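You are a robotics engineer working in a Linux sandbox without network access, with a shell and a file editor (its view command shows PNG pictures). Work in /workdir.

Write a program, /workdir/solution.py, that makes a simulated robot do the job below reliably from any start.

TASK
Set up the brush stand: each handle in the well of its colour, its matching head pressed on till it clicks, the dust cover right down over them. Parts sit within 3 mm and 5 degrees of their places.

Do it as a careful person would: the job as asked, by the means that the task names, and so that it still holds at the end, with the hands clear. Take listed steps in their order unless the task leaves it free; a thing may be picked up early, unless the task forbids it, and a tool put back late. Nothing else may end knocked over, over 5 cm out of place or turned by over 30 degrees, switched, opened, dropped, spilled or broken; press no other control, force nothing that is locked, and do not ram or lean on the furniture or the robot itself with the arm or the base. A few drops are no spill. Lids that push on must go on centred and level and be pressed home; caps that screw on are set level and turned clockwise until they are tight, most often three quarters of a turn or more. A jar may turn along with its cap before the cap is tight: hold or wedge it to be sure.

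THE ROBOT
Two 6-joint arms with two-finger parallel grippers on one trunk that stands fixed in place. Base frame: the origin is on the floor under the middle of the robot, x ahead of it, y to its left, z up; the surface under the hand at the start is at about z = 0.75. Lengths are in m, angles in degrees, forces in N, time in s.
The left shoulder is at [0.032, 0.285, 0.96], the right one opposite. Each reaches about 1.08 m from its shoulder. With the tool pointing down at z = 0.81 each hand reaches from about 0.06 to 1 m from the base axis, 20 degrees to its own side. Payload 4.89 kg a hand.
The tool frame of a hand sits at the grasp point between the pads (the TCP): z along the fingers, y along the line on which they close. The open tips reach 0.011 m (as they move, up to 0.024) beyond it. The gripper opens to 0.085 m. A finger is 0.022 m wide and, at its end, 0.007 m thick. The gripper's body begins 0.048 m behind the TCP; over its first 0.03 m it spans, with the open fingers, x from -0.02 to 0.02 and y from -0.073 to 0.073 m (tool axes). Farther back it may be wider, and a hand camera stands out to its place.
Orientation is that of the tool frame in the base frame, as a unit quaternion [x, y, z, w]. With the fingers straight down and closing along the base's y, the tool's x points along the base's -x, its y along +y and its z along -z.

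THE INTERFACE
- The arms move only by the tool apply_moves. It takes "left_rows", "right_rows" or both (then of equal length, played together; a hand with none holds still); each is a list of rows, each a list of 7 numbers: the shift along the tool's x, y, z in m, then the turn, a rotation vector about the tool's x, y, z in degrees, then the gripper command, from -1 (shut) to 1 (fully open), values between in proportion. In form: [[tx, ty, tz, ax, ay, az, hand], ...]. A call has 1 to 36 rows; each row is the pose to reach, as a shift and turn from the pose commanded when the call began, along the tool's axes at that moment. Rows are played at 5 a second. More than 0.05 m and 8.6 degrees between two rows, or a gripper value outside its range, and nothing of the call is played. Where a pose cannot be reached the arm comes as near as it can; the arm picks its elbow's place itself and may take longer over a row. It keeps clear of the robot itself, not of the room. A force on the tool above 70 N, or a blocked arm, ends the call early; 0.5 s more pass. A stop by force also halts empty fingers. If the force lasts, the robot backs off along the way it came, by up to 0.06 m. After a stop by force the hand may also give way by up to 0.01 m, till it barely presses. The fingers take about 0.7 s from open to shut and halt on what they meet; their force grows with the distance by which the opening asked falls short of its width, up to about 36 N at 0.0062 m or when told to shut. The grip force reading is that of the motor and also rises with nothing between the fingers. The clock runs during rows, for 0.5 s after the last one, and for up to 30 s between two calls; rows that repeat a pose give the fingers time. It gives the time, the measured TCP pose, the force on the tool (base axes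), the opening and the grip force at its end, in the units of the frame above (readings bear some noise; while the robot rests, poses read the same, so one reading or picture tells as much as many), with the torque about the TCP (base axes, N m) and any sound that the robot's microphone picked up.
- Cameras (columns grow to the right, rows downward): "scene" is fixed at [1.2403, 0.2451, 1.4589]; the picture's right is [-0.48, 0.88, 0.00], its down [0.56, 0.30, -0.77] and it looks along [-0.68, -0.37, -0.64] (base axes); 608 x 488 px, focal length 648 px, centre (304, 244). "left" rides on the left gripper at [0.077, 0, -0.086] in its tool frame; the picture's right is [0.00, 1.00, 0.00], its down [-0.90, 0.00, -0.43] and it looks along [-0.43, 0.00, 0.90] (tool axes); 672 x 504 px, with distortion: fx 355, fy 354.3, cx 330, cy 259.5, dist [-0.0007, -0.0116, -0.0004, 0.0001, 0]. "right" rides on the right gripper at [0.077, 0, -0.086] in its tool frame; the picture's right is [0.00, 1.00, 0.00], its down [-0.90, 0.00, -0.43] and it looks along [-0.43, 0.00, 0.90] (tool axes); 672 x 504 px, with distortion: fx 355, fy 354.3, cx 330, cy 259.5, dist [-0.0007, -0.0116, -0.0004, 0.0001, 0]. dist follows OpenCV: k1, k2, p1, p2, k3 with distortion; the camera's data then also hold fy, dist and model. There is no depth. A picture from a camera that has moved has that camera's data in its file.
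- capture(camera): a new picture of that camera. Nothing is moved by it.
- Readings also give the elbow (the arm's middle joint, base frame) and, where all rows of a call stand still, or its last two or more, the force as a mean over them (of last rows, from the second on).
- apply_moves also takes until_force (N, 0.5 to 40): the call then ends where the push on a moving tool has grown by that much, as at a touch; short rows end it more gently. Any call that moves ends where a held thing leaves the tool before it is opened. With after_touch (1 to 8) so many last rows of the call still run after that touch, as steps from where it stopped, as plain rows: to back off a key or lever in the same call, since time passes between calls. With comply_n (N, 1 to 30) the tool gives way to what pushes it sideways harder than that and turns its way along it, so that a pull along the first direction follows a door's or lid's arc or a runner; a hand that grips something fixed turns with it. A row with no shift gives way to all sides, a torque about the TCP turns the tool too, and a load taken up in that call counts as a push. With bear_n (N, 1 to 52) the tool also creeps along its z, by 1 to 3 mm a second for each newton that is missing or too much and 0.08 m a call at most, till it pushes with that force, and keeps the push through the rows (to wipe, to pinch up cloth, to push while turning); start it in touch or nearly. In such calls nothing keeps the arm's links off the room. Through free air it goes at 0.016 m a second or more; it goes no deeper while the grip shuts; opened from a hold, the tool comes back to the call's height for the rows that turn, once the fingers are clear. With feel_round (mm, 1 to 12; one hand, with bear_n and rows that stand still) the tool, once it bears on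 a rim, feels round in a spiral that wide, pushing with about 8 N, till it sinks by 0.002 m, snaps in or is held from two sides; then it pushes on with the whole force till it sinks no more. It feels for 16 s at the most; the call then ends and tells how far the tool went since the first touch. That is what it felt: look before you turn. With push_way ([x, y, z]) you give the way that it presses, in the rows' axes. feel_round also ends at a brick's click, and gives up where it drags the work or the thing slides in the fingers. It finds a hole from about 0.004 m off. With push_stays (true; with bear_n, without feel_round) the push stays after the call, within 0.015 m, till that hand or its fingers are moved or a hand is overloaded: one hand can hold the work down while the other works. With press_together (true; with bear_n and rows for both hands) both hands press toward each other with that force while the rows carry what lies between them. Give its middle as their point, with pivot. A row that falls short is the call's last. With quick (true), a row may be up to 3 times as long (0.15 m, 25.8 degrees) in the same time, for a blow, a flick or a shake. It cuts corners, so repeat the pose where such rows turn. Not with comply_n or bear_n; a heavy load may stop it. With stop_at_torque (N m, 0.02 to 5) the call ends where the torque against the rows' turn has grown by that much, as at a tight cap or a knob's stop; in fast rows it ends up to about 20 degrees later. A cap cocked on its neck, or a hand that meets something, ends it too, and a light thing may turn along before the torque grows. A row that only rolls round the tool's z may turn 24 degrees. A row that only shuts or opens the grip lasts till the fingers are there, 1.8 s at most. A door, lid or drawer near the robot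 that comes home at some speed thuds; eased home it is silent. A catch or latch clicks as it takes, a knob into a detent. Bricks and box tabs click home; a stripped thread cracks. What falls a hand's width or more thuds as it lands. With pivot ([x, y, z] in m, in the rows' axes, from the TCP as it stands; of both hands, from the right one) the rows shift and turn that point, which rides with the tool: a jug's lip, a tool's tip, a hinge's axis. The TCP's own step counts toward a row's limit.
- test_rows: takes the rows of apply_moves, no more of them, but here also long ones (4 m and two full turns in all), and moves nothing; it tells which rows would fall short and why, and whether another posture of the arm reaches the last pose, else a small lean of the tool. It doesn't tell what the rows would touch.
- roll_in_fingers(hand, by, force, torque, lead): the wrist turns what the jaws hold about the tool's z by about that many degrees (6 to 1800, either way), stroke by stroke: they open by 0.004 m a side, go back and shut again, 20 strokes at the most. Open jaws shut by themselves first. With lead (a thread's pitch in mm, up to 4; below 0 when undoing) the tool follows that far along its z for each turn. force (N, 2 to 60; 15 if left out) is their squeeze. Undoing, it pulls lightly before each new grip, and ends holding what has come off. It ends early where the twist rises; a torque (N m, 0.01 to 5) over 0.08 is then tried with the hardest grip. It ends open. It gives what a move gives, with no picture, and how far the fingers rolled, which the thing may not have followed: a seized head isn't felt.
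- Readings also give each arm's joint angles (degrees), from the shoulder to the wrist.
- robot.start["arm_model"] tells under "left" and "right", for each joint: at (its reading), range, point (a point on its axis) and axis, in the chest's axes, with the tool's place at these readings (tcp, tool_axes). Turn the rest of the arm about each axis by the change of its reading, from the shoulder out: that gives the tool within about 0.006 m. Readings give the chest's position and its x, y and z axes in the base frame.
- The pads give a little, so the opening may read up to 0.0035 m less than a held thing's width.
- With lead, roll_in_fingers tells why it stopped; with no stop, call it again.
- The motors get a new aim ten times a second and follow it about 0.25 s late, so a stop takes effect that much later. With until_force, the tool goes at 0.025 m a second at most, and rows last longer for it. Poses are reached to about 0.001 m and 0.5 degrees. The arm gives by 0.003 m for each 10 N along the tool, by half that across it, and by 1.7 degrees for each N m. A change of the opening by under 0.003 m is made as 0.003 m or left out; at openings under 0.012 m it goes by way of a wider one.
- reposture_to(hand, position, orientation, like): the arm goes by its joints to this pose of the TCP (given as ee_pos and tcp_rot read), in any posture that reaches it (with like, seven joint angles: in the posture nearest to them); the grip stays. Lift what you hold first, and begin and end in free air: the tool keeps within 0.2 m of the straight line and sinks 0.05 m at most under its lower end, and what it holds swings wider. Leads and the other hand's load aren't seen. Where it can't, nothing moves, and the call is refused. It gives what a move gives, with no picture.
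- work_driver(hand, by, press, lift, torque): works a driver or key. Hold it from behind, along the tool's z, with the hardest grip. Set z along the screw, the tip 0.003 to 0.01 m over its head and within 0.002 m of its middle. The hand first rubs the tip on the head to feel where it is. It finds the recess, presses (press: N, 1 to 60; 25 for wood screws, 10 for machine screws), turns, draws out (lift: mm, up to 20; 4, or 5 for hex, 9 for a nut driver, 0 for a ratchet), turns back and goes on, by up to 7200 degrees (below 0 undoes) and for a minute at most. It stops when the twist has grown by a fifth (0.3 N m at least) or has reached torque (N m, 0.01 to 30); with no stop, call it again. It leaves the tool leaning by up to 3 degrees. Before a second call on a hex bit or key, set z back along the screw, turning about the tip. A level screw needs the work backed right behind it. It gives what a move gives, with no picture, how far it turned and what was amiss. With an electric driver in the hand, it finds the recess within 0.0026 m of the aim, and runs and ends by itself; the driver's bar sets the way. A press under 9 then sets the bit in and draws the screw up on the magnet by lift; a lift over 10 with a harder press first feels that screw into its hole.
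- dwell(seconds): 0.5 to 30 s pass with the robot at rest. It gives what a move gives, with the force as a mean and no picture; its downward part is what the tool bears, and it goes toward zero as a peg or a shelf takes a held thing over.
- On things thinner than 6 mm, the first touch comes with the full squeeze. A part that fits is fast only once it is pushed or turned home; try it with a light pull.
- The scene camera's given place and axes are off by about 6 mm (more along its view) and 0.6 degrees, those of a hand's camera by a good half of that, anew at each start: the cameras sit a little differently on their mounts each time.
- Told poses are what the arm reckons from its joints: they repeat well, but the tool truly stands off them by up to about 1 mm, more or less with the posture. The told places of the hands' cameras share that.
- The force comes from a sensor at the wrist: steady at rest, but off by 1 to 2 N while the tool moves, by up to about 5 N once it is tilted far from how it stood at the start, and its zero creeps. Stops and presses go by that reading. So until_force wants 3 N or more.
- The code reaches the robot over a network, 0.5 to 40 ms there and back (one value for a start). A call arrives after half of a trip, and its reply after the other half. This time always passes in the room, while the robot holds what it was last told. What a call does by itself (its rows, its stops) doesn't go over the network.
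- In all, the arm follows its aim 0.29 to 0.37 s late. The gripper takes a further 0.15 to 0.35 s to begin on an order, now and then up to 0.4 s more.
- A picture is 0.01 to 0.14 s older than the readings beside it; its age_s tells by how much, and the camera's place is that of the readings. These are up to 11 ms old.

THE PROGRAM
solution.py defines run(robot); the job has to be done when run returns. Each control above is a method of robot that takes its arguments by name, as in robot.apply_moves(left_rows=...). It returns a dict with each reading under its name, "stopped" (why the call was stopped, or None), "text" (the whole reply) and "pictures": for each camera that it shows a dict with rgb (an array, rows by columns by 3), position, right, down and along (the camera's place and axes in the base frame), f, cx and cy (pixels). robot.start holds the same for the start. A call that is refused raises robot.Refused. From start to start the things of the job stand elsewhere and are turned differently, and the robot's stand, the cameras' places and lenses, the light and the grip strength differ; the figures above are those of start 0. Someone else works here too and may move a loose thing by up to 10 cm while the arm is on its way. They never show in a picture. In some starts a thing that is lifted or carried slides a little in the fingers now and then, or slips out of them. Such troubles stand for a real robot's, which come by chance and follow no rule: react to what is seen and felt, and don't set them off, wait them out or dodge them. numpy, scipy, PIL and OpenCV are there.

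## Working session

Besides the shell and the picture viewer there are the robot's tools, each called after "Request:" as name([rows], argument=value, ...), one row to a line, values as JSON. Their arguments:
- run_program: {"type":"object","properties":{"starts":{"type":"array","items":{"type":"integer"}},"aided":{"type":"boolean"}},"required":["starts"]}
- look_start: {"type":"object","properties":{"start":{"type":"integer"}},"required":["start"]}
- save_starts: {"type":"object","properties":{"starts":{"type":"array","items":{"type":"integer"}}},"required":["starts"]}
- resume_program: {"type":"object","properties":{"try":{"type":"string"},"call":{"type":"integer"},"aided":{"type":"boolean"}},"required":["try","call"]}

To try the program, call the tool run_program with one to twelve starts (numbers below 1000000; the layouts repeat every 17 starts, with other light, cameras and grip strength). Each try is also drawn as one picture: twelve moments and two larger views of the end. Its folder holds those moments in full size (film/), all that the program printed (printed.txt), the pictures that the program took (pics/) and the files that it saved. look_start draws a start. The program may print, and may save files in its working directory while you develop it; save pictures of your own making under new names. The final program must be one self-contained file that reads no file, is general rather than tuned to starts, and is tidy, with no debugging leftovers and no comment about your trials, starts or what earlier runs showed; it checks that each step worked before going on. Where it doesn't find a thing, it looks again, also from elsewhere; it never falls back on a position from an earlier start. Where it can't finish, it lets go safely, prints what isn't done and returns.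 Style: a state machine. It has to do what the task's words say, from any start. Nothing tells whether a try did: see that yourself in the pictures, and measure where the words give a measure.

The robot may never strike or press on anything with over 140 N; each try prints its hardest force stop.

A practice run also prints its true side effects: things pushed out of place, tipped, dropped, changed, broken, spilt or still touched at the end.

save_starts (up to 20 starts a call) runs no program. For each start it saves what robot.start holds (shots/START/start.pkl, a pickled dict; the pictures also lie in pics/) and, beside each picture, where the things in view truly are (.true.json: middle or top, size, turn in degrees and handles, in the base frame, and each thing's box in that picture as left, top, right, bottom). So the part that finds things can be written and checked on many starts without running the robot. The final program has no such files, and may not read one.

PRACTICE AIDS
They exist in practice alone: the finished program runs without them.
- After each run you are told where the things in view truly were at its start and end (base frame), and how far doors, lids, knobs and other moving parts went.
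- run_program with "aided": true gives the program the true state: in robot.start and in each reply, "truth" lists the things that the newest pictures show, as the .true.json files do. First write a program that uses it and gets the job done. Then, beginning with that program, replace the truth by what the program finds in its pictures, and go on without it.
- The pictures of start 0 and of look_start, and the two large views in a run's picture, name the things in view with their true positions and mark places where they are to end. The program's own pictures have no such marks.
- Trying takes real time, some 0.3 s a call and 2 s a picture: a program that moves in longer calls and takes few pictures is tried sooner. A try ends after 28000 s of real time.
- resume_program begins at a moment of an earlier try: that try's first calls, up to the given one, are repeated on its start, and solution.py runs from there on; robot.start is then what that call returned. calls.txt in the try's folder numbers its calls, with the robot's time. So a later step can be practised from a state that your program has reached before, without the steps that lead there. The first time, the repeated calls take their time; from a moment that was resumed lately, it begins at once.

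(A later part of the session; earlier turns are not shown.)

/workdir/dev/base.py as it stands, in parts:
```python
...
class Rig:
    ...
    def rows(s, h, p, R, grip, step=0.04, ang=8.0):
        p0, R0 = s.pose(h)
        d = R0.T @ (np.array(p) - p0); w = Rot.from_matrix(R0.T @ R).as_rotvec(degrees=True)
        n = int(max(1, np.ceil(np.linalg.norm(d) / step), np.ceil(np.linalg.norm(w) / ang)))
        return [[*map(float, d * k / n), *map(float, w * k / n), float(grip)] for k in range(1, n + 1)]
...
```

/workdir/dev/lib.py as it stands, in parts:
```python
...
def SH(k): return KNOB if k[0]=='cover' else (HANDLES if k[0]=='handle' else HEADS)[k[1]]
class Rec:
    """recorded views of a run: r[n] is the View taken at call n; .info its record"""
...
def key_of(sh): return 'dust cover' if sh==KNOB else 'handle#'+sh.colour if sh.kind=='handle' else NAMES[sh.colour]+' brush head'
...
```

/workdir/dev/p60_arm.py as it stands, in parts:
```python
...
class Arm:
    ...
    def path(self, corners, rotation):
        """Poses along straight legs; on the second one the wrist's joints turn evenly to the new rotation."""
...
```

Request:
run_program(starts=[307,1001,1002,1003,1005,1007,1008,1010,1011,1012], aided=true)

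```text
start 307: the program ran to its end; ended at 660 s after 332 calls; force stops 0; side effects: none; picture: runs/017_start307/film.png
truly, at the start (base frame, m): brush stand middle [0.895, -0.106, 0.771], turned 98.0 degrees; brush handle middle [0.776, 0.181, 0.801], turned 89.0 degrees; brush handle middle [0.779, 0.307, 0.801], turned 89.0 degrees; brush handle middle [0.775, 0.139, 0.801], turned 89.0 degrees; brush handle middle [0.777, 0.223, 0.801], turned 89.0 degrees; brush handle middle [0.778, 0.265, 0.801], turned 89.0 degrees; dust cover middle [0.867, 0.221, 0.843], turned 89.0 degrees; powder brush head middle [0.793, -0.223, 0.788], turned 90.0 degrees; blusher brush head middle [0.793, -0.349, 0.785], turned 90.0 degrees; contour brush head middle [0.793, -0.265, 0.782], turned 90.0 degrees; blending brush head middle [0.709, -0.191, 0.757], turned -11.0 degrees; shader brush head middle [0.753, -0.289, 0.757], turned -165.0 degrees; brush head board middle [0.793, -0.265, 0.758], turned -90.0 degrees
truly, at the end (base frame, m): brush stand middle [0.895, -0.106, 0.771], turned 98.0 degrees; brush handle middle [0.905, -0.182, 0.805], turned 86.0 degrees; brush handle middle [0.9, -0.144, 0.805], turned 56.0 degrees; brush handle middle [0.895, -0.106, 0.805], turned 87.0 degrees; brush handle middle [0.89, -0.068, 0.805], turned 71.0 degrees; brush handle middle [0.885, -0.031, 0.805], turned 87.0 degrees; dust cover middle [0.894, -0.106, 0.847], turned 98.0 degrees; powder brush head middle [0.905, -0.182, 0.87], turned 114.0 degrees; blusher brush head middle [0.9, -0.144, 0.867], turned 117.0 degrees; contour brush head middle [0.895, -0.106, 0.865], turned 79.0 degrees; blending brush head middle [0.89, -0.068, 0.864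], turned -112.0 degrees; shader brush head middle [0.885, -0.031, 0.86], turned -160.0 degrees
truly, parts that move: spray bottle trigger turns from 0 (shut) to 20 (open) degrees: -0 at the start, -0 to -0 on the way, -0 at the end; pencil drawer slides from 0 (shut) to 190 (open) mm: 68 at the start, 68 to 68 on the way, 68 at the end; top desk drawer slides from 0 (shut) to 343 (open) mm: 0 at the start, 0 to 0 on the way, 0 at the end
The brush stand is set up.

start 1001: the program ran to its end; ended at 585 s after 276 calls; force stops 0; side effects: none; picture: runs/017_start1001/film.png
truly, at the start (base frame, m): brush stand middle [0.881, -0.139, 0.771], turned -89.0 degrees; brush handle middle [0.788, 0.108, 0.801], turned 107.0 degrees; brush handle middle [0.752, 0.228, 0.801], turned 107.0 degrees; brush handle middle [0.8, 0.067, 0.801], turned 107.0 degrees; brush handle middle [0.776, 0.148, 0.801], turned 107.0 degrees; brush handle middle [0.764, 0.188, 0.801], turned 107.0 degrees; dust cover middle [0.862, 0.174, 0.843], turned 107.0 degrees; powder brush head middle [0.808, -0.312, 0.768], turned -152.0 degrees; blusher brush head middle [0.797, -0.485, 0.785], turned 70.0 degrees; contour brush head middle [0.825, -0.406, 0.782], turned 70.0 degrees; blending brush head middle [0.785, -0.26, 0.757], turned 112.0 degrees; shader brush head middle [0.811, -0.445, 0.778], turned 70.0 degrees; handle board middle [0.824, 0.162, 0.765], turned -73.0 degrees
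truly, at the end (base frame, m): brush stand middle [0.881, -0.139, 0.771], turned -89.0 degrees; brush handle middle [0.88, -0.064, 0.805], turned 77.0 degrees; brush handle middle [0.881, -0.102, 0.805], turned 106.0 degrees; brush handle middle [0.881, -0.139, 0.805], turned 76.0 degrees; brush handle middle [0.882, -0.177, 0.805], turned 94.0 degrees; brush handle middle [0.883, -0.215, 0.805], turned 95.0 degrees; dust cover middle [0.881, -0.139, 0.847], turned 91.0 degrees; powder brush head middle [0.88, -0.064, 0.87], turned -167.0 degrees; blusher brush head middle [0.881, -0.102, 0.867], turned 20.0 degrees; contour brush head middle [0.881, -0.139, 0.865], turned 70.0 degrees; blending brush head middle [0.882, -0.177, 0.864], turned 157.0 degrees; shader brush head middle [0.883, -0.215, 0.861], turned 91.0 degrees
truly, parts that move: spray bottle trigger turns from 0 (shut) to 20 (open) degrees: -0 at the start, -0 to -0 on the way, -0 at the end; pencil drawer slides from 0 (shut) to 190 (open) mm: 68 at the start, 68 to 68 on the way, 68 at the end; top desk drawer slides from 0 (shut) to 343 (open) mm: 0 at the start, 0 to 0 on the way, 0 at the end
The brush stand is set up.

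start 1002: the program ran to its end; ended at 526 s after 250 calls; force stops 0; side effects: none; picture: runs/017_start1002/film.png
truly, at the start (base frame, m): brush stand middle [0.901, -0.212, 0.771], turned -92.0 degrees; brush handle middle [0.784, 0.096, 0.801], turned 84.0 degrees; brush handle middle [0.796, 0.221, 0.801], turned 84.0 degrees; brush handle middle [0.78, 0.054, 0.801], turned 84.0 degrees; brush handle middle [0.788, 0.137, 0.801], turned 84.0 degrees; brush handle middle [0.792, 0.179, 0.801], turned 84.0 degrees; dust cover middle [0.878, 0.129, 0.843], turned 84.0 degrees; powder brush head middle [0.787, -0.335, 0.788], turned 97.0 degrees; blusher brush head middle [0.763, -0.482, 0.767], turned -142.0 degrees; contour brush head middle [0.792, -0.377, 0.782], turned 97.0 degrees; blending brush head middle [0.782, -0.294, 0.781], turned 97.0 degrees; shader brush head middle [0.817, -0.408, 0.766], turned -128.0 degrees; brush head board middle [0.792, -0.377, 0.758], turned -83.0 degrees
truly, at the end (base frame, m): brush stand middle [0.901, -0.212, 0.771], turned -92.0 degrees; brush handle middle [0.903, -0.136, 0.805], turned 84.0 degrees; brush handle middle [0.902, -0.174, 0.805], turned 84.0 degrees; brush handle middle [0.901, -0.212, 0.805], turned 84.0 degrees; brush handle middle [0.9, -0.25, 0.805], turned 92.0 degrees; brush handle middle [0.899, -0.288, 0.805], turned 92.0 degrees; dust cover middle [0.901, -0.212, 0.847], turned 88.0 degrees; powder brush head middle [0.903, -0.136, 0.87], turned 81.0 degrees; blusher brush head middle [0.902, -0.174, 0.867], turned -162.0 degrees; contour brush head middle [0.901, -0.212, 0.864], turned 69.0 degrees; blending brush head middle [0.9, -0.25, 0.864], turned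 157.0 degrees; shader brush head middle [0.898, -0.288, 0.861], turned 142.0 degrees; brush head board middle [0.792, -0.377, 0.758], turned -83.0 degrees
truly, parts that move: spray bottle trigger turns from 0 (shut) to 20 (open) degrees: -0 at the start, -0 to -0 on the way, -0 at the end; pencil drawer slides from 0 (shut) to 190 (open) mm: 68 at the start, 68 to 68 on the way, 68 at the end
The brush stand is set up.

start 1003: the program ran to its end; ended at 520 s after 248 calls; force stops 0; side effects: none; picture: runs/017_start1003/film.png
truly, at the start (base frame, m): brush stand middle [0.846, -0.128, 0.771], turned -91.0 degrees; brush handle middle [0.733, 0.1, 0.801], turned 98.0 degrees; brush handle middle [0.715, 0.224, 0.801], turned 98.0 degrees; brush handle middle [0.739, 0.058, 0.801], turned 98.0 degrees; brush handle middle [0.727, 0.141, 0.801], turned 98.0 degrees; brush handle middle [0.721, 0.183, 0.801], turned 98.0 degrees; dust cover middle [0.816, 0.154, 0.843], turned 98.0 degrees; powder brush head middle [0.717, -0.306, 0.788], turned 102.0 degrees; blusher brush head middle [0.743, -0.43, 0.785], turned 102.0 degrees; contour brush head middle [0.726, -0.348, 0.782], turned 102.0 degrees; blending brush head middle [0.708, -0.265, 0.781], turned 102.0 degrees; shader brush head middle [0.734, -0.389, 0.778], turned 102.0 degrees; brush head board middle [0.726, -0.348, 0.758], turned -78.0 degrees; handle board middle [0.777, 0.148, 0.765], turned -82.0 degrees
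truly, at the end (base frame, m): brush stand middle [0.846, -0.128, 0.771], turned -91.0 degrees; brush handle middle [0.848, -0.052, 0.805], turned 78.0 degrees; brush handle middle [0.848, -0.09, 0.805], turned 101.0 degrees; brush handle middle [0.846, -0.128, 0.805], turned 78.0 degrees; brush handle middle [0.846, -0.166, 0.805], turned 85.0 degrees; brush handle middle [0.845, -0.204, 0.805], turned 87.0 degrees; dust cover middle [0.846, -0.128, 0.847], turned 89.0 degrees; powder brush head middle [0.848, -0.052, 0.87], turned 85.0 degrees; blusher brush head middle [0.848, -0.09, 0.867], turned 102.0 degrees; contour brush head middle [0.846, -0.128, 0.865], turned 82.0 degrees; blending brush head middle [0.846, -0.166, 0.863], turned 152.0 degrees; shader brush head middle [0.845, -0.204, 0.86], turned 92.0 degrees; brush head board middle [0.725, -0.348, 0.758], turned -78.0 degrees
truly, parts that move: pencil drawer slides from 0 (shut) to 190 (open) mm: 68 at the start, 68 to 68 on the way, 68 at the end; top desk drawer slides from 0 (shut) to 343 (open) mm: 0 at the start, 0 to 0 on the way, 0 at the end
The brush stand is set up.

start 1005: the program ran to its end; ended at 597 s after 287 calls; force stops 0; side effects: none; picture: runs/017_start1005/film.png
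truly, at the start (base frame, m): brush stand middle [0.898, -0.156, 0.771], turned -94.0 degrees; brush handle middle [0.745, 0.118, 0.801], turned 88.0 degrees; brush handle middle [0.75, 0.244, 0.801], turned 88.0 degrees; brush handle middle [0.744, 0.076, 0.801], turned 88.0 degrees; brush handle middle [0.747, 0.16, 0.801], turned 88.0 degrees; brush handle middle [0.748, 0.202, 0.801], turned 88.0 degrees; dust cover middle [0.837, 0.157, 0.843], turned 88.0 degrees; powder brush head middle [0.769, -0.333, 0.788], turned 92.0 degrees; blusher brush head middle [0.795, -0.503, 0.766], turned -124.0 degrees; contour brush head middle [0.77, -0.375, 0.782], turned 92.0 degrees; blending brush head middle [0.807, -0.244, 0.757], turned 93.0 degrees; shader brush head middle [0.782, -0.41, 0.765], turned -13.0 degrees; brush head board middle [0.77, -0.375, 0.758], turned -88.0 degrees; handle board middle [0.797, 0.159, 0.765], turned -92.0 degrees; pencil drawer middle [0.75, -0.659, 0.691], slid to 0.068 (shut 0.0, open 0.19); eyebrow pencil cap middle [0.855, -0.673, 0.755], turned 54.0 degrees
truly, at the end (base frame, m): brush stand middle [0.898, -0.156, 0.771], turned -94.0 degrees; brush handle middle [0.904, -0.08, 0.805], turned 76.0 degrees; brush handle middle [0.901, -0.118, 0.805], turned 87.0 degrees; brush handle middle [0.898, -0.156, 0.805], turned 79.0 degrees; brush handle middle [0.896, -0.193, 0.805], turned 90.0 degrees; brush handle middle [0.893, -0.231, 0.805], turned 86.0 degrees; dust cover middle [0.898, -0.155, 0.847], turned 86.0 degrees; powder brush head middle [0.904, -0.08, 0.87], turned 75.0 degrees; blusher brush head middle [0.901, -0.118, 0.868], turned 155.0 degrees; contour brush head middle [0.898, -0.156, 0.864], turned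 82.0 degrees; blending brush head middle [0.896, -0.193, 0.863], turned 156.0 degrees; shader brush head middle [0.893, -0.231, 0.861], turned 173.0 degrees; brush head board middle [0.771, -0.375, 0.758], turned -88.0 degrees
truly, parts that move: pencil drawer slides from 0 (shut) to 190 (open) mm: 68 at the start, 68 to 68 on the way, 68 at the end; spray bottle trigger turns from 0 (shut) to 20 (open) degrees: -0 at the start, -0 to -0 on the way, -0 at the end; top desk drawer slides from 0 (shut) to 343 (open) mm: 0 at the start, 0 to 0 on the way, 0 at the end
The brush stand is set up.

start 1007: the program ran to its end; ended at 531 s after 258 calls; force stops 0; side effects: none; picture: runs/017_start1007/film.png
truly, at the start (base frame, m): brush stand middle [0.752, 0.07, 0.771], turned -86.0 degrees; brush handle middle [0.639, 0.321, 0.801], turned 99.0 degrees; brush handle middle [0.618, 0.445, 0.801], turned 99.0 degrees; brush handle middle [0.645, 0.279, 0.801], turned 99.0 degrees; brush handle middle [0.632, 0.362, 0.801], turned 99.0 degrees; brush handle middle [0.625, 0.403, 0.801], turned 99.0 degrees; dust cover middle [0.721, 0.376, 0.843], turned 99.0 degrees; powder brush head middle [0.635, -0.161, 0.788], turned 102.0 degrees; blusher brush head middle [0.661, -0.285, 0.785], turned 102.0 degrees; contour brush head middle [0.644, -0.202, 0.782], turned 102.0 degrees; blending brush head middle [0.664, -0.047, 0.757], turned 117.0 degrees; shader brush head middle [0.652, -0.244, 0.778], turned 102.0 degrees; brush head board middle [0.644, -0.202, 0.758], turned -78.0 degrees; handle board middle [0.681, 0.37, 0.765], turned -81.0 degrees; curtain middle [0.856, -0.34, 1.209], its own corners [[0.898, -0.206, 0.77],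 [0.939, -0.506, 0.767], [0.94, -0.56, 1.9], [0.909, -0.15, 1.9]], 5% lying open; brush pot middle [0.865, -0.075, 0.798], turned -90.0 degrees
truly, at the end (base frame, m): brush stand middle [0.752, 0.07, 0.771], turned -86.0 degrees; brush handle middle [0.746, 0.147, 0.805], turned 88.0 degrees; brush handle middle [0.75, 0.108, 0.805], turned 51.0 degrees; brush handle middle [0.752, 0.07, 0.805], turned 78.0 degrees; brush handle middle [0.754, 0.033, 0.805], turned 95.0 degrees; brush handle middle [0.757, -0.005, 0.805], turned 74.0 degrees; dust cover middle [0.751, 0.071, 0.847], turned 94.0 degrees; powder brush head middle [0.746, 0.147, 0.87], turned 95.0 degrees; blusher brush head middle [0.75, 0.108, 0.868], turned 104.0 degrees; contour brush head middle [0.753, 0.07, 0.865], turned 81.0 degrees; blending brush head middle [0.755, 0.033, 0.864], turned -168.0 degrees; shader brush head middle [0.757, -0.005, 0.86], turned 93.0 degrees; handle board middle [0.681, 0.37, 0.765], turned -81.0 degrees; eyebrow pencil cap middle [0.705, -0.473, 0.755], turned 54.0 degrees; eyeliner brush middle [0.704, -0.567, 0.753], turned -37.0 degrees; pencil drawer middle [0.6, -0.459, 0.691], slid to 0.068 (shut 0.0, open 0.19)
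truly, parts that move: pencil drawer slides from 0 (shut) to 190 (open) mm: 68 at the start, 68 to 68 on the way, 68 at the end; spray bottle trigger turns from 0 (shut) to 20 (open) degrees: -0 at the start, -0 to -0 on the way, -0 at the end; top desk drawer slides from 0 (shut) to 343 (open) mm: 0 at the start, 0 to 0 on the way, 0 at the end
The brush stand is set up.

start 1008: the program ran to its end; ended at 645 s after 320 calls; force stops 0; side effects: none; picture: runs/017_start1008/film.png
truly, at the start (base frame, m): brush stand middle [0.801, -0.122, 0.771], turned -84.0 degrees; brush handle middle [0.719, 0.111, 0.801], turned 87.0 degrees; brush handle middle [0.727, 0.237, 0.801], turned 87.0 degrees; brush handle middle [0.717, 0.069, 0.801], turned 87.0 degrees; brush handle middle [0.722, 0.153, 0.801], turned 87.0 degrees; brush handle middle [0.724, 0.195, 0.801], turned 87.0 degrees; dust cover middle [0.812, 0.147, 0.843], turned 87.0 degrees; powder brush head middle [0.727, -0.348, 0.788], turned 85.0 degrees; blusher brush head middle [0.715, -0.474, 0.785], turned 85.0 degrees; contour brush head middle [0.723, -0.39, 0.782], turned 85.0 degrees; blending brush head middle [0.731, -0.306, 0.781], turned 85.0 degrees; shader brush head middle [0.719, -0.432, 0.778], turned 85.0 degrees; brush head board middle [0.723, -0.39, 0.758], turned -95.0 degrees; handle board middle [0.772, 0.15, 0.765], turned -93.0 degrees; pencil drawer middle [0.7, -0.659, 0.691], slid to 0.068 (shut 0.0, open 0.19); eyebrow pencil cap middle [0.805, -0.673, 0.755], turned 54.0 degrees
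truly, at the end (base frame, m): brush stand middle [0.801, -0.122, 0.771], turned -84.0 degrees; brush handle middle [0.794, -0.046, 0.805], turned 86.0 degrees; brush handle middle [0.797, -0.084, 0.805], turned 94.0 degrees; brush handle middle [0.801, -0.122, 0.805], turned 84.0 degrees; brush handle middle [0.805, -0.161, 0.805], turned 92.0 degrees; brush handle middle [0.808, -0.198, 0.805], turned 93.0 degrees; dust cover middle [0.8, -0.122, 0.847], turned 96.0 degrees; powder brush head middle [0.794, -0.046, 0.87], turned 76.0 degrees; blusher brush head middle [0.797, -0.084, 0.868], turned 105.0 degrees; contour brush head middle [0.801, -0.122, 0.865], turned 82.0 degrees; blending brush head middle [0.804, -0.161, 0.864], turned 163.0 degrees; shader brush head middle [0.808, -0.198, 0.861], turned 103.0 degrees; brush head board middle [0.723, -0.39, 0.758], turned -95.0 degrees
truly, parts that move: pencil drawer slides from 0 (shut) to 190 (open) mm: 68 at the start, 68 to 68 on the way, 68 at the end; top desk drawer slides from 0 (shut) to 343 (open) mm: 0 at the start, 0 to 0 on the way, 0 at the end
The brush stand is set up.

start 1010: the program ran to its end; ended at 695 s after 334 calls; force stops 0; side effects: none; picture: runs/017_start1010/film.png
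truly, at the start (base frame, m): brush stand middle [0.827, -0.209, 0.771], turned -91.0 degrees; brush handle middle [0.705, 0.058, 0.801], turned 91.0 degrees; brush handle middle [0.702, 0.184, 0.801], turned 91.0 degrees; brush handle middle [0.706, 0.016, 0.801], turned 91.0 degrees; brush handle middle [0.704, 0.1, 0.801], turned 91.0 degrees; brush handle middle [0.703, 0.142, 0.801], turned 91.0 degrees; dust cover middle [0.794, 0.102, 0.843], turned 91.0 degrees; powder brush head middle [0.743, -0.323, 0.788], turned 90.0 degrees; blusher brush head middle [0.782, -0.455, 0.766], turned -48.0 degrees; contour brush head middle [0.743, -0.365, 0.782], turned 90.0 degrees; blending brush head middle [0.743, -0.281, 0.781], turned 90.0 degrees; shader brush head middle [0.706, -0.392, 0.757], turned -150.0 degrees; brush head board middle [0.743, -0.365, 0.758], turned -90.0 degrees; handle board middle [0.754, 0.101, 0.765], turned -89.0 degrees; brush pot middle [0.965, -0.275, 0.798], turned -90.0 degrees; pencil drawer middle [0.7, -0.659, 0.691], slid to 0.068 (shut 0.0, open 0.19)
truly, at the end (base frame, m): brush stand middle [0.827, -0.209, 0.771], turned -91.0 degrees; brush handle middle [0.828, -0.133, 0.805], turned 81.0 degrees; brush handle middle [0.828, -0.171, 0.805], turned 91.0 degrees; brush handle middle [0.827, -0.209, 0.805], turned 78.0 degrees; brush handle middle [0.826, -0.247, 0.805], turned 89.0 degrees; brush handle middle [0.826, -0.285, 0.805], turned 134.0 degrees; dust cover middle [0.827, -0.209, 0.847], turned 89.0 degrees; powder brush head middle [0.828, -0.133, 0.87], turned 90.0 degrees; blusher brush head middle [0.828, -0.171, 0.868], turned -158.0 degrees; contour brush head middle [0.827, -0.209, 0.865], turned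 76.0 degrees; blending brush head middle [0.826, -0.247, 0.864], turned 164.0 degrees; shader brush head middle [0.826, -0.285, 0.86], turned -158.0 degrees; brush head board middle [0.743, -0.365, 0.758], turned -90.0 degrees
truly, parts that move: pencil drawer slides from 0 (shut) to 190 (open) mm: 68 at the start, 68 to 68 on the way, 68 at the end; top desk drawer slides from 0 (shut) to 343 (open) mm: 0 at the start, 0 to 0 on the way, 0 at the end
The brush stand is set up.

start 1011: the program ran to its end; ended at 562 s after 277 calls; force stops 0; side effects: none; picture: runs/017_start1011/film.png
truly, at the start (base frame, m): brush stand middle [0.76, -0.023, 0.771], turned -85.0 degrees; brush handle middle [0.671, 0.202, 0.801], turned 98.0 degrees; brush handle middle [0.653, 0.327, 0.801], turned 98.0 degrees; brush handle middle [0.677, 0.161, 0.801], turned 98.0 degrees; brush handle middle [0.665, 0.244, 0.801], turned 98.0 degrees; brush handle middle [0.659, 0.285, 0.801], turned 98.0 degrees; dust cover middle [0.754, 0.257, 0.843], turned 98.0 degrees; powder brush head middle [0.666, -0.242, 0.788], turned 91.0 degrees; blusher brush head middle [0.713, -0.368, 0.767], turned 11.0 degrees; contour brush head middle [0.667, -0.284, 0.782], turned 91.0 degrees; blending brush head middle [0.665, -0.2, 0.781], turned 91.0 degrees; shader brush head middle [0.668, -0.326, 0.778], turned 91.0 degrees; brush head board middle [0.667, -0.284, 0.758], turned -89.0 degrees; handle board middle [0.715, 0.251, 0.765], turned -82.0 degrees; brush pot middle [0.915, -0.175, 0.798], turned -90.0 degrees; eyebrow pencil cap middle [0.755, -0.573, 0.755], turned 54.0 degrees
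truly, at the end (base frame, m): brush stand middle [0.76, -0.023, 0.771], turned -85.0 degrees; brush handle middle [0.753, 0.053, 0.805], turned 85.0 degrees; brush handle middle [0.757, 0.015, 0.805], turned 106.0 degrees; brush handle middle [0.76, -0.022, 0.805], turned 86.0 degrees; brush handle middle [0.764, -0.061, 0.805], turned 92.0 degrees; brush handle middle [0.767, -0.098, 0.805], turned 95.0 degrees; dust cover middle [0.76, -0.023, 0.847], turned 95.0 degrees; powder brush head middle [0.753, 0.053, 0.87], turned 83.0 degrees; blusher brush head middle [0.757, 0.015, 0.867], turned 179.0 degrees; contour brush head middle [0.76, -0.022, 0.865], turned 89.0 degrees; blending brush head middle [0.764, -0.061, 0.863], turned 159.0 degrees; shader brush head middle [0.767, -0.098, 0.861], turned 100.0 degrees; brush head board middle [0.667, -0.284, 0.758], turned -89.0 degrees; eyebrow pencil cap middle [0.755, -0.573, 0.755], turned 54.0 degrees; pencil drawer middle [0.65, -0.559, 0.691], slid to 0.068 (shut 0.0, open 0.19); handle board middle [0.715, 0.251, 0.765], turned -82.0 degrees
truly, parts that move: pencil drawer slides from 0 (shut) to 190 (open) mm: 68 at the start, 68 to 68 on the way, 68 at the end; spray bottle trigger turns from 0 (shut) to 20 (open) degrees: -0 at the start, -0 to -0 on the way, -0 at the end; top desk drawer slides from 0 (shut) to 343 (open) mm: 0 at the start, 0 to 0 on the way, 0 at the end
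The brush stand is set up.

start 1012: the program ran to its end; ended at 610 s after 361 calls; force stops 0; side effects: bs yellow head on the floor; picture: runs/017_start1012/film.png
truly, at the start (base frame, m): brush stand middle [0.867, -0.075, 0.771], turned 86.0 degrees; brush handle middle [0.785, 0.138, 0.801], turned 101.0 degrees; brush handle middle [0.761, 0.262, 0.801], turned 101.0 degrees; brush handle middle [0.793, 0.097, 0.801], turned 101.0 degrees; brush handle middle [0.777, 0.179, 0.801], turned 101.0 degrees; brush handle middle [0.769, 0.22, 0.801], turned 101.0 degrees; dust cover middle [0.865, 0.196, 0.843], turned 101.0 degrees; powder brush head middle [0.808, -0.276, 0.788], turned 83.0 degrees; blusher brush head middle [0.698, -0.446, 0.76], turned 21.0 degrees; contour brush head middle [0.803, -0.318, 0.782], turned 83.0 degrees; blending brush head middle [0.813, -0.235, 0.781], turned 83.0 degrees; shader brush head middle [0.798, -0.36, 0.778], turned 83.0 degrees; handle board middle [0.826, 0.189, 0.765], turned -79.0 degrees; brush head board middle [0.803, -0.318, 0.758], turned -97.0 degrees
truly, at the end (base frame, m): brush stand middle [0.867, -0.075, 0.771], turned 86.0 degrees; brush handle middle [0.861, -0.151, 0.805], turned 72.0 degrees; brush handle middle [0.864, -0.112, 0.805], turned 93.0 degrees; brush handle middle [0.867, -0.075, 0.805], turned 81.0 degrees; brush handle middle [0.87, -0.037, 0.805], turned 65.0 degrees; brush handle middle [0.872, 0.001, 0.805], turned 60.0 degrees; dust cover middle [0.865, 0.196, 0.843], turned 101.0 degrees; powder brush head middle [0.808, -0.276, 0.788], turned 83.0 degrees; blusher brush head middle [0.698, -0.446, 0.76], turned 21.0 degrees; contour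 brush head middle [0.803, -0.318, 0.782], turned 83.0 degrees; blending brush head middle [0.146, -0.683, 0.007], turned 139.0 degrees; shader brush head middle [0.872, 0.001, 0.861], turned 70.0 degrees
truly, parts that move: spray bottle trigger turns from 0 (shut) to 20 (open) degrees: -0 at the start, -0 to -0 on the way, -0 at the end; top desk drawer slides from 0 (shut) to 343 (open) mm: 0 at the start, 0 to 0 on the way, 0 at the end; pencil drawer slides from 0 (shut) to 190 (open) mm: 68 at the start, 68 to 68 on the way, 68 at the end
Not in place: yellow head, purple head, teal head, pink head, dust cover
```

```bash
cd /workdir/dev; python3 brief.py 017 12 | cut -c1-165
```

```text
== 017_start1001 end calls 276 pics 89 t=585 real 920 cpu 34
[0] t=0 overview  r
  saw dust cover err [  9.6  16.3 -11.5] tilt 0/0 yaw 113.6/107.0
[215] t=445 lay_down yellow head r
  [217] touch 4.0: stop off seat [-91.1  69.8 -82.5] F [0.3 0.2 1.4] w 13.6
[259] t=543 put_in dust cover r
  [266] touch 4.0: stop off seat [-0.6 -0.2 30.1] F [ 0.2 -0.7 -2.7] w 23.6
  [269] touch 4.0: stop off seat [-0.4 -0.2 -0.3] F [ 0.3 -0.8 -2.8] w 23.6
== 017_start1002 end calls 250 pics 84 t=526 real 805 cpu 26
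[149] t=296 take purple head r
  [153] TRUE MOVED shader brush head: by [-5.  1. -1.] to [0.812, -0.407, 0.765] yaw -128.0->164.0 tilt 87->90 tcp [0.775, -0.382, 0.784]
== 017_start1003 end calls 248 pics 83 t=520 real 851 cpu 25

== 017_start1005 end calls 287 pics 91 t=596 real 910 cpu 32
[143] t=276 put_in blue head r
  [149] touch 6.0: stop off seat [0.8 1.3 9.7] F [-0.1  0.2  5.2] w 14.1
  [152] touch 6.0: stop off seat [ 2.2 -1.1  9.8] F [0.  0.  5.2] w 14.1
  [155] touch 6.0: stop off seat [-1.2  0.4  9.7] F [0.3 0.2 5. ] w 14.1
  [158] touch 6.0: stop off seat [ 0.9 -0.2  9.9] F [-0.6  0.5  5.1] w 14.1
  [161] touch 6.0: stop off seat [-3.2  0.1  6.1] F [0.7 0.4 5.9] w 14.1
[188] t=372 take teal head r
  NOT seen teal head err [-2.7  1.5 -0.9] tilt 71/69 az 101
[233] t=474 lay_down yellow head r
  [235] touch 4.0: stop off seat [-98.3  11.7 -82.4] F [ 0.3 -0.4  1.1] w 46.8
== 017_start1007 end calls 258 pics 86 t=531 real 850 cpu 27
[0] t=0 overview  r
  saw dust cover err [  7.2  13.  -10.3] tilt 0/0 yaw 100.1/99.0
[107] t=197 put_in blue handle r
  [112] touch 12.0: stop off seat [-0.9 -0.4  0.6] F [1.4 0.4 0.9] w 12.9
== 017_start1008 end calls 320 pics 90 t=645 real 964 cpu 30
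[235] t=479 put_in dust cover r
  [242] touch 4.0: stop off seat [ 0.  -0.1 29.8] F [ 0.5  0.3 -2.2] w 24.0
  [245] touch 4.0: stop off seat [ 0.8  0.4 29.9] F [ 0.5  0.2 -2.5] w 24.0
  [248] touch 4.0: stop off seat [-0.6  0.2 29.9] F [ 0.5  0.6 -2.3] w 24.0
  [251] touch 4.0: stop off seat [ 0.5  0.8 29.7] F [ 0.4  0.3 -2.2] w 24.0
  [254] touch 4.0: stop off seat [-1.1 -0.  30. ] F [ 0.5  0.4 -2.2] w 24.0
  [257] touch 4.0: stop off seat [ 1.6 -0.  29.9] F [ 0.5 -0.1 -1.7] w 24.0
  [260] touch 4.0: stop off seat [ 0.3  0.7 30.1] F [ 0.3  0.5 -2.1] w 24.0
  [263] touch 4.0: stop off seat [-0.8  0.9 30.2] F [ 0.4  0.3 -1.9] w 24.0
  [266] touch 4.0: stop off seat [ 0.9 -0.9 30.2] F [ 0.   0.4 -2.1] w 24.0
  [269] touch 4.0: stop off seat [-0.7  1.8 30.1] F [ 0.3  0.2 -1.9] w 24.0
  [272] touch 4.0: stop off seat [-0.3 -2.1 29.7] F [ 0.3  0.6 -2.4] w 24.0
... 7 more
== 017_start1010 end calls 334 pics 111 t=695 real 1014 cpu 36
[101] t=194 carry blue handle r
  [102] TRUE in hand: tool [34.8 24.6 94.9] world [ 19.6  28.3 -98.2] tilt 90 (thought 1)
  [102] !! Trouble: the blue handle slipped out of the fingers
[143] t=273 lay_down blue handle r
  [145] touch 4.0: stop off seat [-102.8  219.7   -5.1] F [0.7 0.1 0.1] w 12.7
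[185] t=359 lay_down blue head r
  [187] touch 4.0: stop off seat [-82.9 116.8 -82. ] F [0.3 0.4 0.1] w 41.6
[280] t=572 lay_down teal head r
  [281] TRUE in hand: tool [ 3.9  0.7 14.4] world [ -0.8   1.9 -14.8] tilt 124 (thought 82)
  [282] touch 4.0: stop off seat [-106.8  -43.   -58. ] F [ 0.   0.6 -1.3] w 13.2
  [282] TRUE in hand: tool [ 2.4 -0.1 14.3] world [  0.    3.2 -14.2] tilt 121 (thought 82)
  [284] TRUE MOVED blusher brush head: by [ -2. -20. -12.] to [0.719, -0.203, 0.76] yaw 48.0->-18.0 tilt 120->82 tcp [0.721, -0.216, 0.8]
== 017_start1011 end calls 277 pics 96 t=562 real 839 cpu 27

== 017_start1012 end calls 361 pics 153 t=610 real 838 cpu 32
[158] t=301 carry yellow head r
  [159] TRUE in hand: tool [ 79.8 -25.8 -27.8] world [-72.1 -14.6 -49. ] tilt 88 (thought 0)
  [159] !! Trouble: the yellow head slipped out of the fingers
[159] t=302 recover yellow head r
  [160]  ['heard: thud, thud, thud']
  [160] TRUE MOVED blending brush head: by [-584. -523. -750.] to [0.146, -0.683, 0.007] yaw 168.0->139.0 tilt 88->88 tcp [0.784, -0.142, 0.808]
[160] t=304 survey yellow head r
  [210] !! Trouble: not in sight: yellow head
[210] t=379 survey yellow head r
  [260] !! Trouble: not in sight: yellow head
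[260] t=454 survey yellow head r
  [310] !! Trouble: not in sight: yellow head
... 2 more
== 017_start307 end calls 332 pics 114 t=660 real 1026 cpu 39
[147] t=272 take yellow head r
  [148] TRUE MOVED blending brush head: by [ 30. -86.   0.] to [0.739, -0.277, 0.757] yaw -11.0->-3.0 tilt 89->89 tcp [0.708, -0.176, 0.817]
  [150] !! Trouble: the yellow head has been moved
[216] t=419 lay_down yellow head r
  [219] touch 4.0: stop off seat [-95.6  65.5 -81.4] F [-0.6 -0.3  2.1] w 47.2
[255] t=504 lay_down blue head r
  [257] touch 4.0: stop off seat [-81.8 -35.4 -81.5] F [-0.5 -0.1  1. ] w 41.2
[297] t=587 carry dust cover r
  [298] TRUE in hand: tool [28.9 12.4 60.8] world [  9.   23.5 -63.7] tilt 0 (thought 0) yaw -0.7
  [298] !! Trouble: the dust cover slipped out of the fingers
```

```bash
cd /workdir/dev; cat > t_drop.py <<'EOF'
from lib import *
import os,re
for d in sorted(glob.glob('/workdir/runs/01[1-9]_start*')):
    if not os.path.exists(d+'/rec.pkl') or '015_' in d: continue
    r=Rec(os.path.basename(d))
    for n,c in r.calls.items():
        if c['o']['stopped'] and 'left the tool' in c['o']['stopped']:
            hand='left' if 'left_rows' in c['kw'] else 'right'; rows=np.array(c['kw'][hand+'_rows'])
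            prev=max(k for k in r.calls if k<n); o0=r.calls[prev]['o']; P=np.array(o0[hand+'_ee_pos']); R=Rot.from_quat(o0[hand+'_tcp_rot']).as_matrix()
            k=int(re.search(r'row (\d+)',c['o']['stopped']).group(1)); W=P+rows[:,:3]@R.T
            vi=max(m for m in r.info if m<n); i=r.info[vi]; sh=SH(i['part']); 
            name=key_of(sh) if sh.kind!='handle' else 'brush handle'
            end=np.array(c['o'][hand+'_ee_pos'])
            def where(o):
                ts=[t for t in o.get('truth',[]) if t['name']==name and (sh.kind!='handle' or t.get('tilt',0)>20)]
                return ts and (ts[0]['centre'],ts[0].get('yaw'))
            later=[where(r.calls[m]['o']) for m in sorted(r.calls) if n<=m<n+14]
            print(os.path.basename(d),n,sh,f'row {k}/{len(rows)} from',P.round(3).tolist(),'at',W[min(k,len(W))-1].round(3).tolist(),'v',((W[min(k,len(W))-1]-W[max(k-2,0)])*5).round(2).tolist(),'end',end.round(3).tolist(),'dt',round(c['o']['time_s']-o0['time_s'],1))
            print('     ',[x for j,x in enumerate(later) if x and (j==0 or x!=later[j-1])][:4])
EOF
python3 t_drop.py; awk '/locate dust cover/{f=1} f' ../runs/017_start1008/log.txt | grep -v 'touch 4.0: stop off seat .* \(29\|30\)\..\]' | cut -c1-150 | head -40; sed -n '/locate teal head/,/put_in teal head/p' ../runs/017_start1010/log.txt | cut -c1-170
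```

```text
011_start4 54 blue handle row 19/27 from [0.616, 0.402, 0.866] at [0.726, 0.061, 0.946] v [0.04, -0.11, -0.0] end [0.722, 0.072, 0.946] dt 4.3
      [([0.684, 0.058, 0.762], 39.0), ([0.853, -0.541, 0.008], -171.0), ([0.899, -0.964, 0.007], -131.0), ([0.885, -0.981, 0.007], -131.0)]
011_start6 211 yellow head row 5/28 from [0.785, -0.024, 0.802] at [0.802, -0.023, 0.82] v [0.02, 0.0, 0.02] end [0.8, -0.024, 0.817] dt 1.4
      [([0.793, -0.006, 0.757], 11.0)]
012_start12 215 blue head row 9/21 from [0.853, -0.307, 0.808] at [0.798, -0.131, 0.808] v [-0.03, 0.1, 0.0] end [0.802, -0.146, 0.807] dt 2.3
      [([0.79, -0.199, 0.757], 83.0)]
016_start23 102 blue handle row 13/23 from [0.782, 0.299, 0.867] at [0.823, 0.042, 0.881] v [0.02, -0.11, -0.0] end [0.82, 0.057, 0.881] dt 3.2
      [([0.827, 0.074, 0.757], 7.0)]
016_start307 328 yellow head row 4/34 from [0.79, -0.083, 0.802] at [0.794, -0.082, 0.822] v [0.01, 0.0, -0.0] end [0.793, -0.083, 0.822] dt 1.2
      [([0.786, -0.116, 0.757], 173.0)]
016_start307 354 blue head row 5/17 from [0.746, -0.292, 0.801] at [0.755, -0.211, 0.816] v [0.01, 0.1, -0.0] end [0.754, -0.23, 0.816] dt 1.5
      [([0.782, -0.273, 0.765], -2.0)]
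017_start1010 102 blue handle row 12/26 from [0.696, 0.142, 0.868] at [0.738, -0.095, 0.882] v [0.02, -0.11, -0.0] end [0.737, -0.084, 0.882] dt 3.0
      [([0.763, -0.055, 0.757], 52.0)]
017_start1012 159 yellow head row 5/20 from [0.796, -0.233, 0.808] at [0.784, -0.133, 0.808] v [-0.01, 0.1, 0.0] end [0.784, -0.143, 0.807] dt 1.5
      [([0.73, -0.16, 0.757], 168.0), ([0.146, -0.683, 0.007], 139.0)]
017_start307 298 dust cover row 4/33 from [0.859, 0.214, 0.958] at [0.846, 0.173, 0.998] v [-0.03, -0.1, 0.0] end [0.851, 0.192, 0.997] dt 1.3
      [([0.868, 0.222, 0.843], 89.0)]
[223] t=455 locate dust cover r
    saw dust cover err [-1.   0.8 -0.8] tilt 0/0 yaw 86.8/87.0
[227] t=462 take dust cover r
    saw dust cover err [-1.   0.6 -0.5] tilt 0/0 yaw 86.8/87.0
    [232] TRUE in hand: tool [-0.9 -0.5 -0.1] world [ 0.9 -0.3  0.5] tilt 0 (thought 0) yaw 0.2
[233] t=472 carry dust cover r
[235] t=479 put_in dust cover r
    [237] touch 4.0: free off seat [ -0.1   0.2 102.2] F [ 0.7  0.  -2.1] w 24.0
    [238] touch 4.0: free off seat [ 0.3 -0.2 46.3] F [ 0.3  0.3 -2.4] w 24.0
    [238] TRUE in hand: tool [ 1.6 -0.   3.1] world [-0.1 -0.1 -3.5] tilt 0 (thought 0) yaw -2.2
    [239] touch 4.0: stop off seat [-0.1  0.2 33.2] F [ 0.3  0.2 -2. ] w 24.0
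    [240] TRUE in hand: tool [ 0.4 -1.2  0.2] world [ 0.4 -1.2 -0.3] tilt 0 (thought 0) yaw -2.2
    [264] TRUE in hand: tool [ 1.2 -0.2 -0.9] world [-1.2 -0.9  0.3] tilt 0 (thought 0) yaw -2.6
    [281] TRUE in hand: tool [ 1.1 -0.7 -0.1] world [-0.5 -1.2 -0.4] tilt 1 (thought 0) yaw -2.0
    [285] !! Trouble: the dust cover does not go in
[285] t=562 recover dust cover r
[286] t=566 lay_down dust cover r
    [287] TRUE in hand: tool [ 0.7 -0.8  0.3] world [-0.2 -0.9 -0.5] tilt 0 (thought 0) yaw -2.7
    [288] touch 4.0: stop off seat [ 11.  269.5  -4. ] F [ 0.8  0.3 -1.5] w 24.0
[291] t=580 inspect dust cover r
[297] t=588 locate dust cover r
    saw dust cover err [-0.3  0.9 -1. ] tilt 0/0 yaw 84.5/84.0
[301] t=595 take dust cover r
    saw dust cover err [-0.2  0.9 -0.6] tilt 0/0 yaw 84.6/84.0
    [306] TRUE in hand: tool [-0.2 -1.  -0.6] world [ 0.3 -1.   0.6] tilt 0 (thought 0) yaw -0.6
[307] t=605 carry dust cover r
[309] t=612 put_in dust cover r
    [311] touch 4.0: free off seat [  0.7   0.3 101.8] F [ 0.5  0.4 -2.5] w 24.0
    [312] touch 4.0: free off seat [ 0.3 -0.1 46.3] F [ 0.4  0.2 -2.8] w 24.0
    [313] touch 4.0: stop off seat [ 0.5 -0.5 -0.3] F [ 0.5  0.1 -2.2] w 24.0
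[315] t=636 inspect dust cover r
    saw dust cover err [-0.4  0.2 -0.3] tilt 0/0 yaw 95.7/96.0
[319] t=641 finish dust cover r
end calls 320 pics 90 t=645 real 964 cpu 30
[268] t=549 locate teal head r
    saw teal head err [0.  1.  0.2] tilt 104/104 az 30
[274] t=560 take teal head r
    saw teal head err [-0.   0.9  0.1] tilt 103/104 az 30
    [279] TRUE in hand: tool [-0.1 -0.1  0.1] world [ 0.1 -0.  -0.1] tilt 104 (thought 103)
[280] t=572 lay_down teal head r
    [281] TRUE in hand: tool [ 3.9  0.7 14.4] world [ -0.8   1.9 -14.8] tilt 124 (thought 82)
    [282] touch 4.0: stop off seat [-106.8  -43.   -58. ] F [ 0.   0.6 -1.3] w 13.2
    [282] TRUE in hand: tool [ 2.4 -0.1 14.3] world [  0.    3.2 -14.2] tilt 121 (thought 82)
    [284] TRUE MOVED blusher brush head: by [ -2. -20. -12.] to [0.719, -0.203, 0.76] yaw 48.0->-18.0 tilt 120->82 tcp [0.721, -0.216, 0.8]
[285] t=583 locate teal head r
    saw teal head err [-0.1  0.6  0.9] tilt 83/82 az 90
[291] t=590 take teal head r
    saw teal head err [-0.6  0.5  1.2] tilt 81/82 az 90
    [296] TRUE in hand: tool [-0.1 -0.5  1.3] world [ 0.5 -0.5 -1.2] tilt 82 (thought 81)
[297] t=603 carry teal head r
[299] t=610 put_in teal head r
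```

```bash
cd /workdir/dev; sed -n '/locate blue head/,/locate .* head/p' ../runs/017_start1005/log.txt | cut -c1-170 | head -24; cat > t_tries.py <<'EOF'
import glob,re,sys,collections
C=collections.defaultdict(list)
for d in sorted(glob.glob(f'/workdir/runs/{sys.argv[1]}_*/log.txt')):
    key=None
    for l in open(d):
        if l.startswith('['):
            m=re.search(r'put_in (\w+) (\w+)',l); key=m and (m.group(2) if m.group(2)!='head' else m.group(1)+' head')
            if key: C[key].append(0)
        elif key and re.search(r'touch (4|6|12)\.0: stop',l): C[key][-1]+=1
for k,v in C.items(): print(k,sorted(collections.Counter(v).items()))
EOF
python3 t_tries.py '01[467]'
```

```text
[129] t=246 locate blue head r
    saw blue head err [0.4 1.3 0.5] tilt 98/95 az -75
[135] t=257 take blue head r
    saw blue head err [0.6 1.3 0.3] tilt 98/95 az -75
    [139] TRUE MOVED shader brush head: by [1. 0. 0.] to [0.783, -0.41, 0.765] yaw -13.0->6.0 tilt 95->91 tcp [0.784, -0.41, 0.788]
    [140] TRUE in hand: tool [-1.2 -0.8 -0.6] world [-0.4 -1.5 -0.3] tilt 91 (thought 98)
[141] t=269 carry blue head r
    [142] TRUE in hand: tool [-1.3 -0.8  0.3] world [ 1.  -0.8  0.9] tilt 8 (thought 0)
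[143] t=276 put_in blue head r
    [145] touch 6.0: free off seat [ 0.1 -0.5 12.2] F [0.6 0.3 5.1] w 14.1
    [146] touch 6.0: stop off seat [-0.3 -0.4  9.7] F [-0.4  0.2  4.9] w 14.1
    [149] touch 6.0: stop off seat [0.8 1.3 9.7] F [-0.1  0.2  5.2] w 14.1
    [152] touch 6.0: stop off seat [ 2.2 -1.1  9.8] F [0.  0.  5.2] w 14.1
    [155] touch 6.0: stop off seat [-1.2  0.4  9.7] F [0.3 0.2 5. ] w 14.1
    [158] touch 6.0: stop off seat [ 0.9 -0.2  9.9] F [-0.6  0.5  5.1] w 14.1
    [161] touch 6.0: stop off seat [-3.2  0.1  6.1] F [0.7 0.4 5.9] w 14.1
    [162] stopped in row 23 (right hand): the force on the tool changed by as mu ['heard: snap']
    [162] touch 22.0: stop off seat [-2.1  0.6 -0.7] F [ 0.  -0.4  7.8] w 14.1
    [162] TRUE in hand: tool [-1.3 -0.7  0.8] world [ 1.3 -0.7  0.7] tilt 2 (thought 1)
[164] t=321 locate purple head r
handle [(0, 31), (1, 79), (2, 1)]
yellow head [(1, 25)]
purple head [(1, 20), (2, 1)]
teal head [(1, 21)]
pink head [(1, 21)]
blue head [(1, 21), (6, 1)]
cover [(1, 18), (2, 1), (3, 1), (16, 1), (19, 1), (22, 1)]
```

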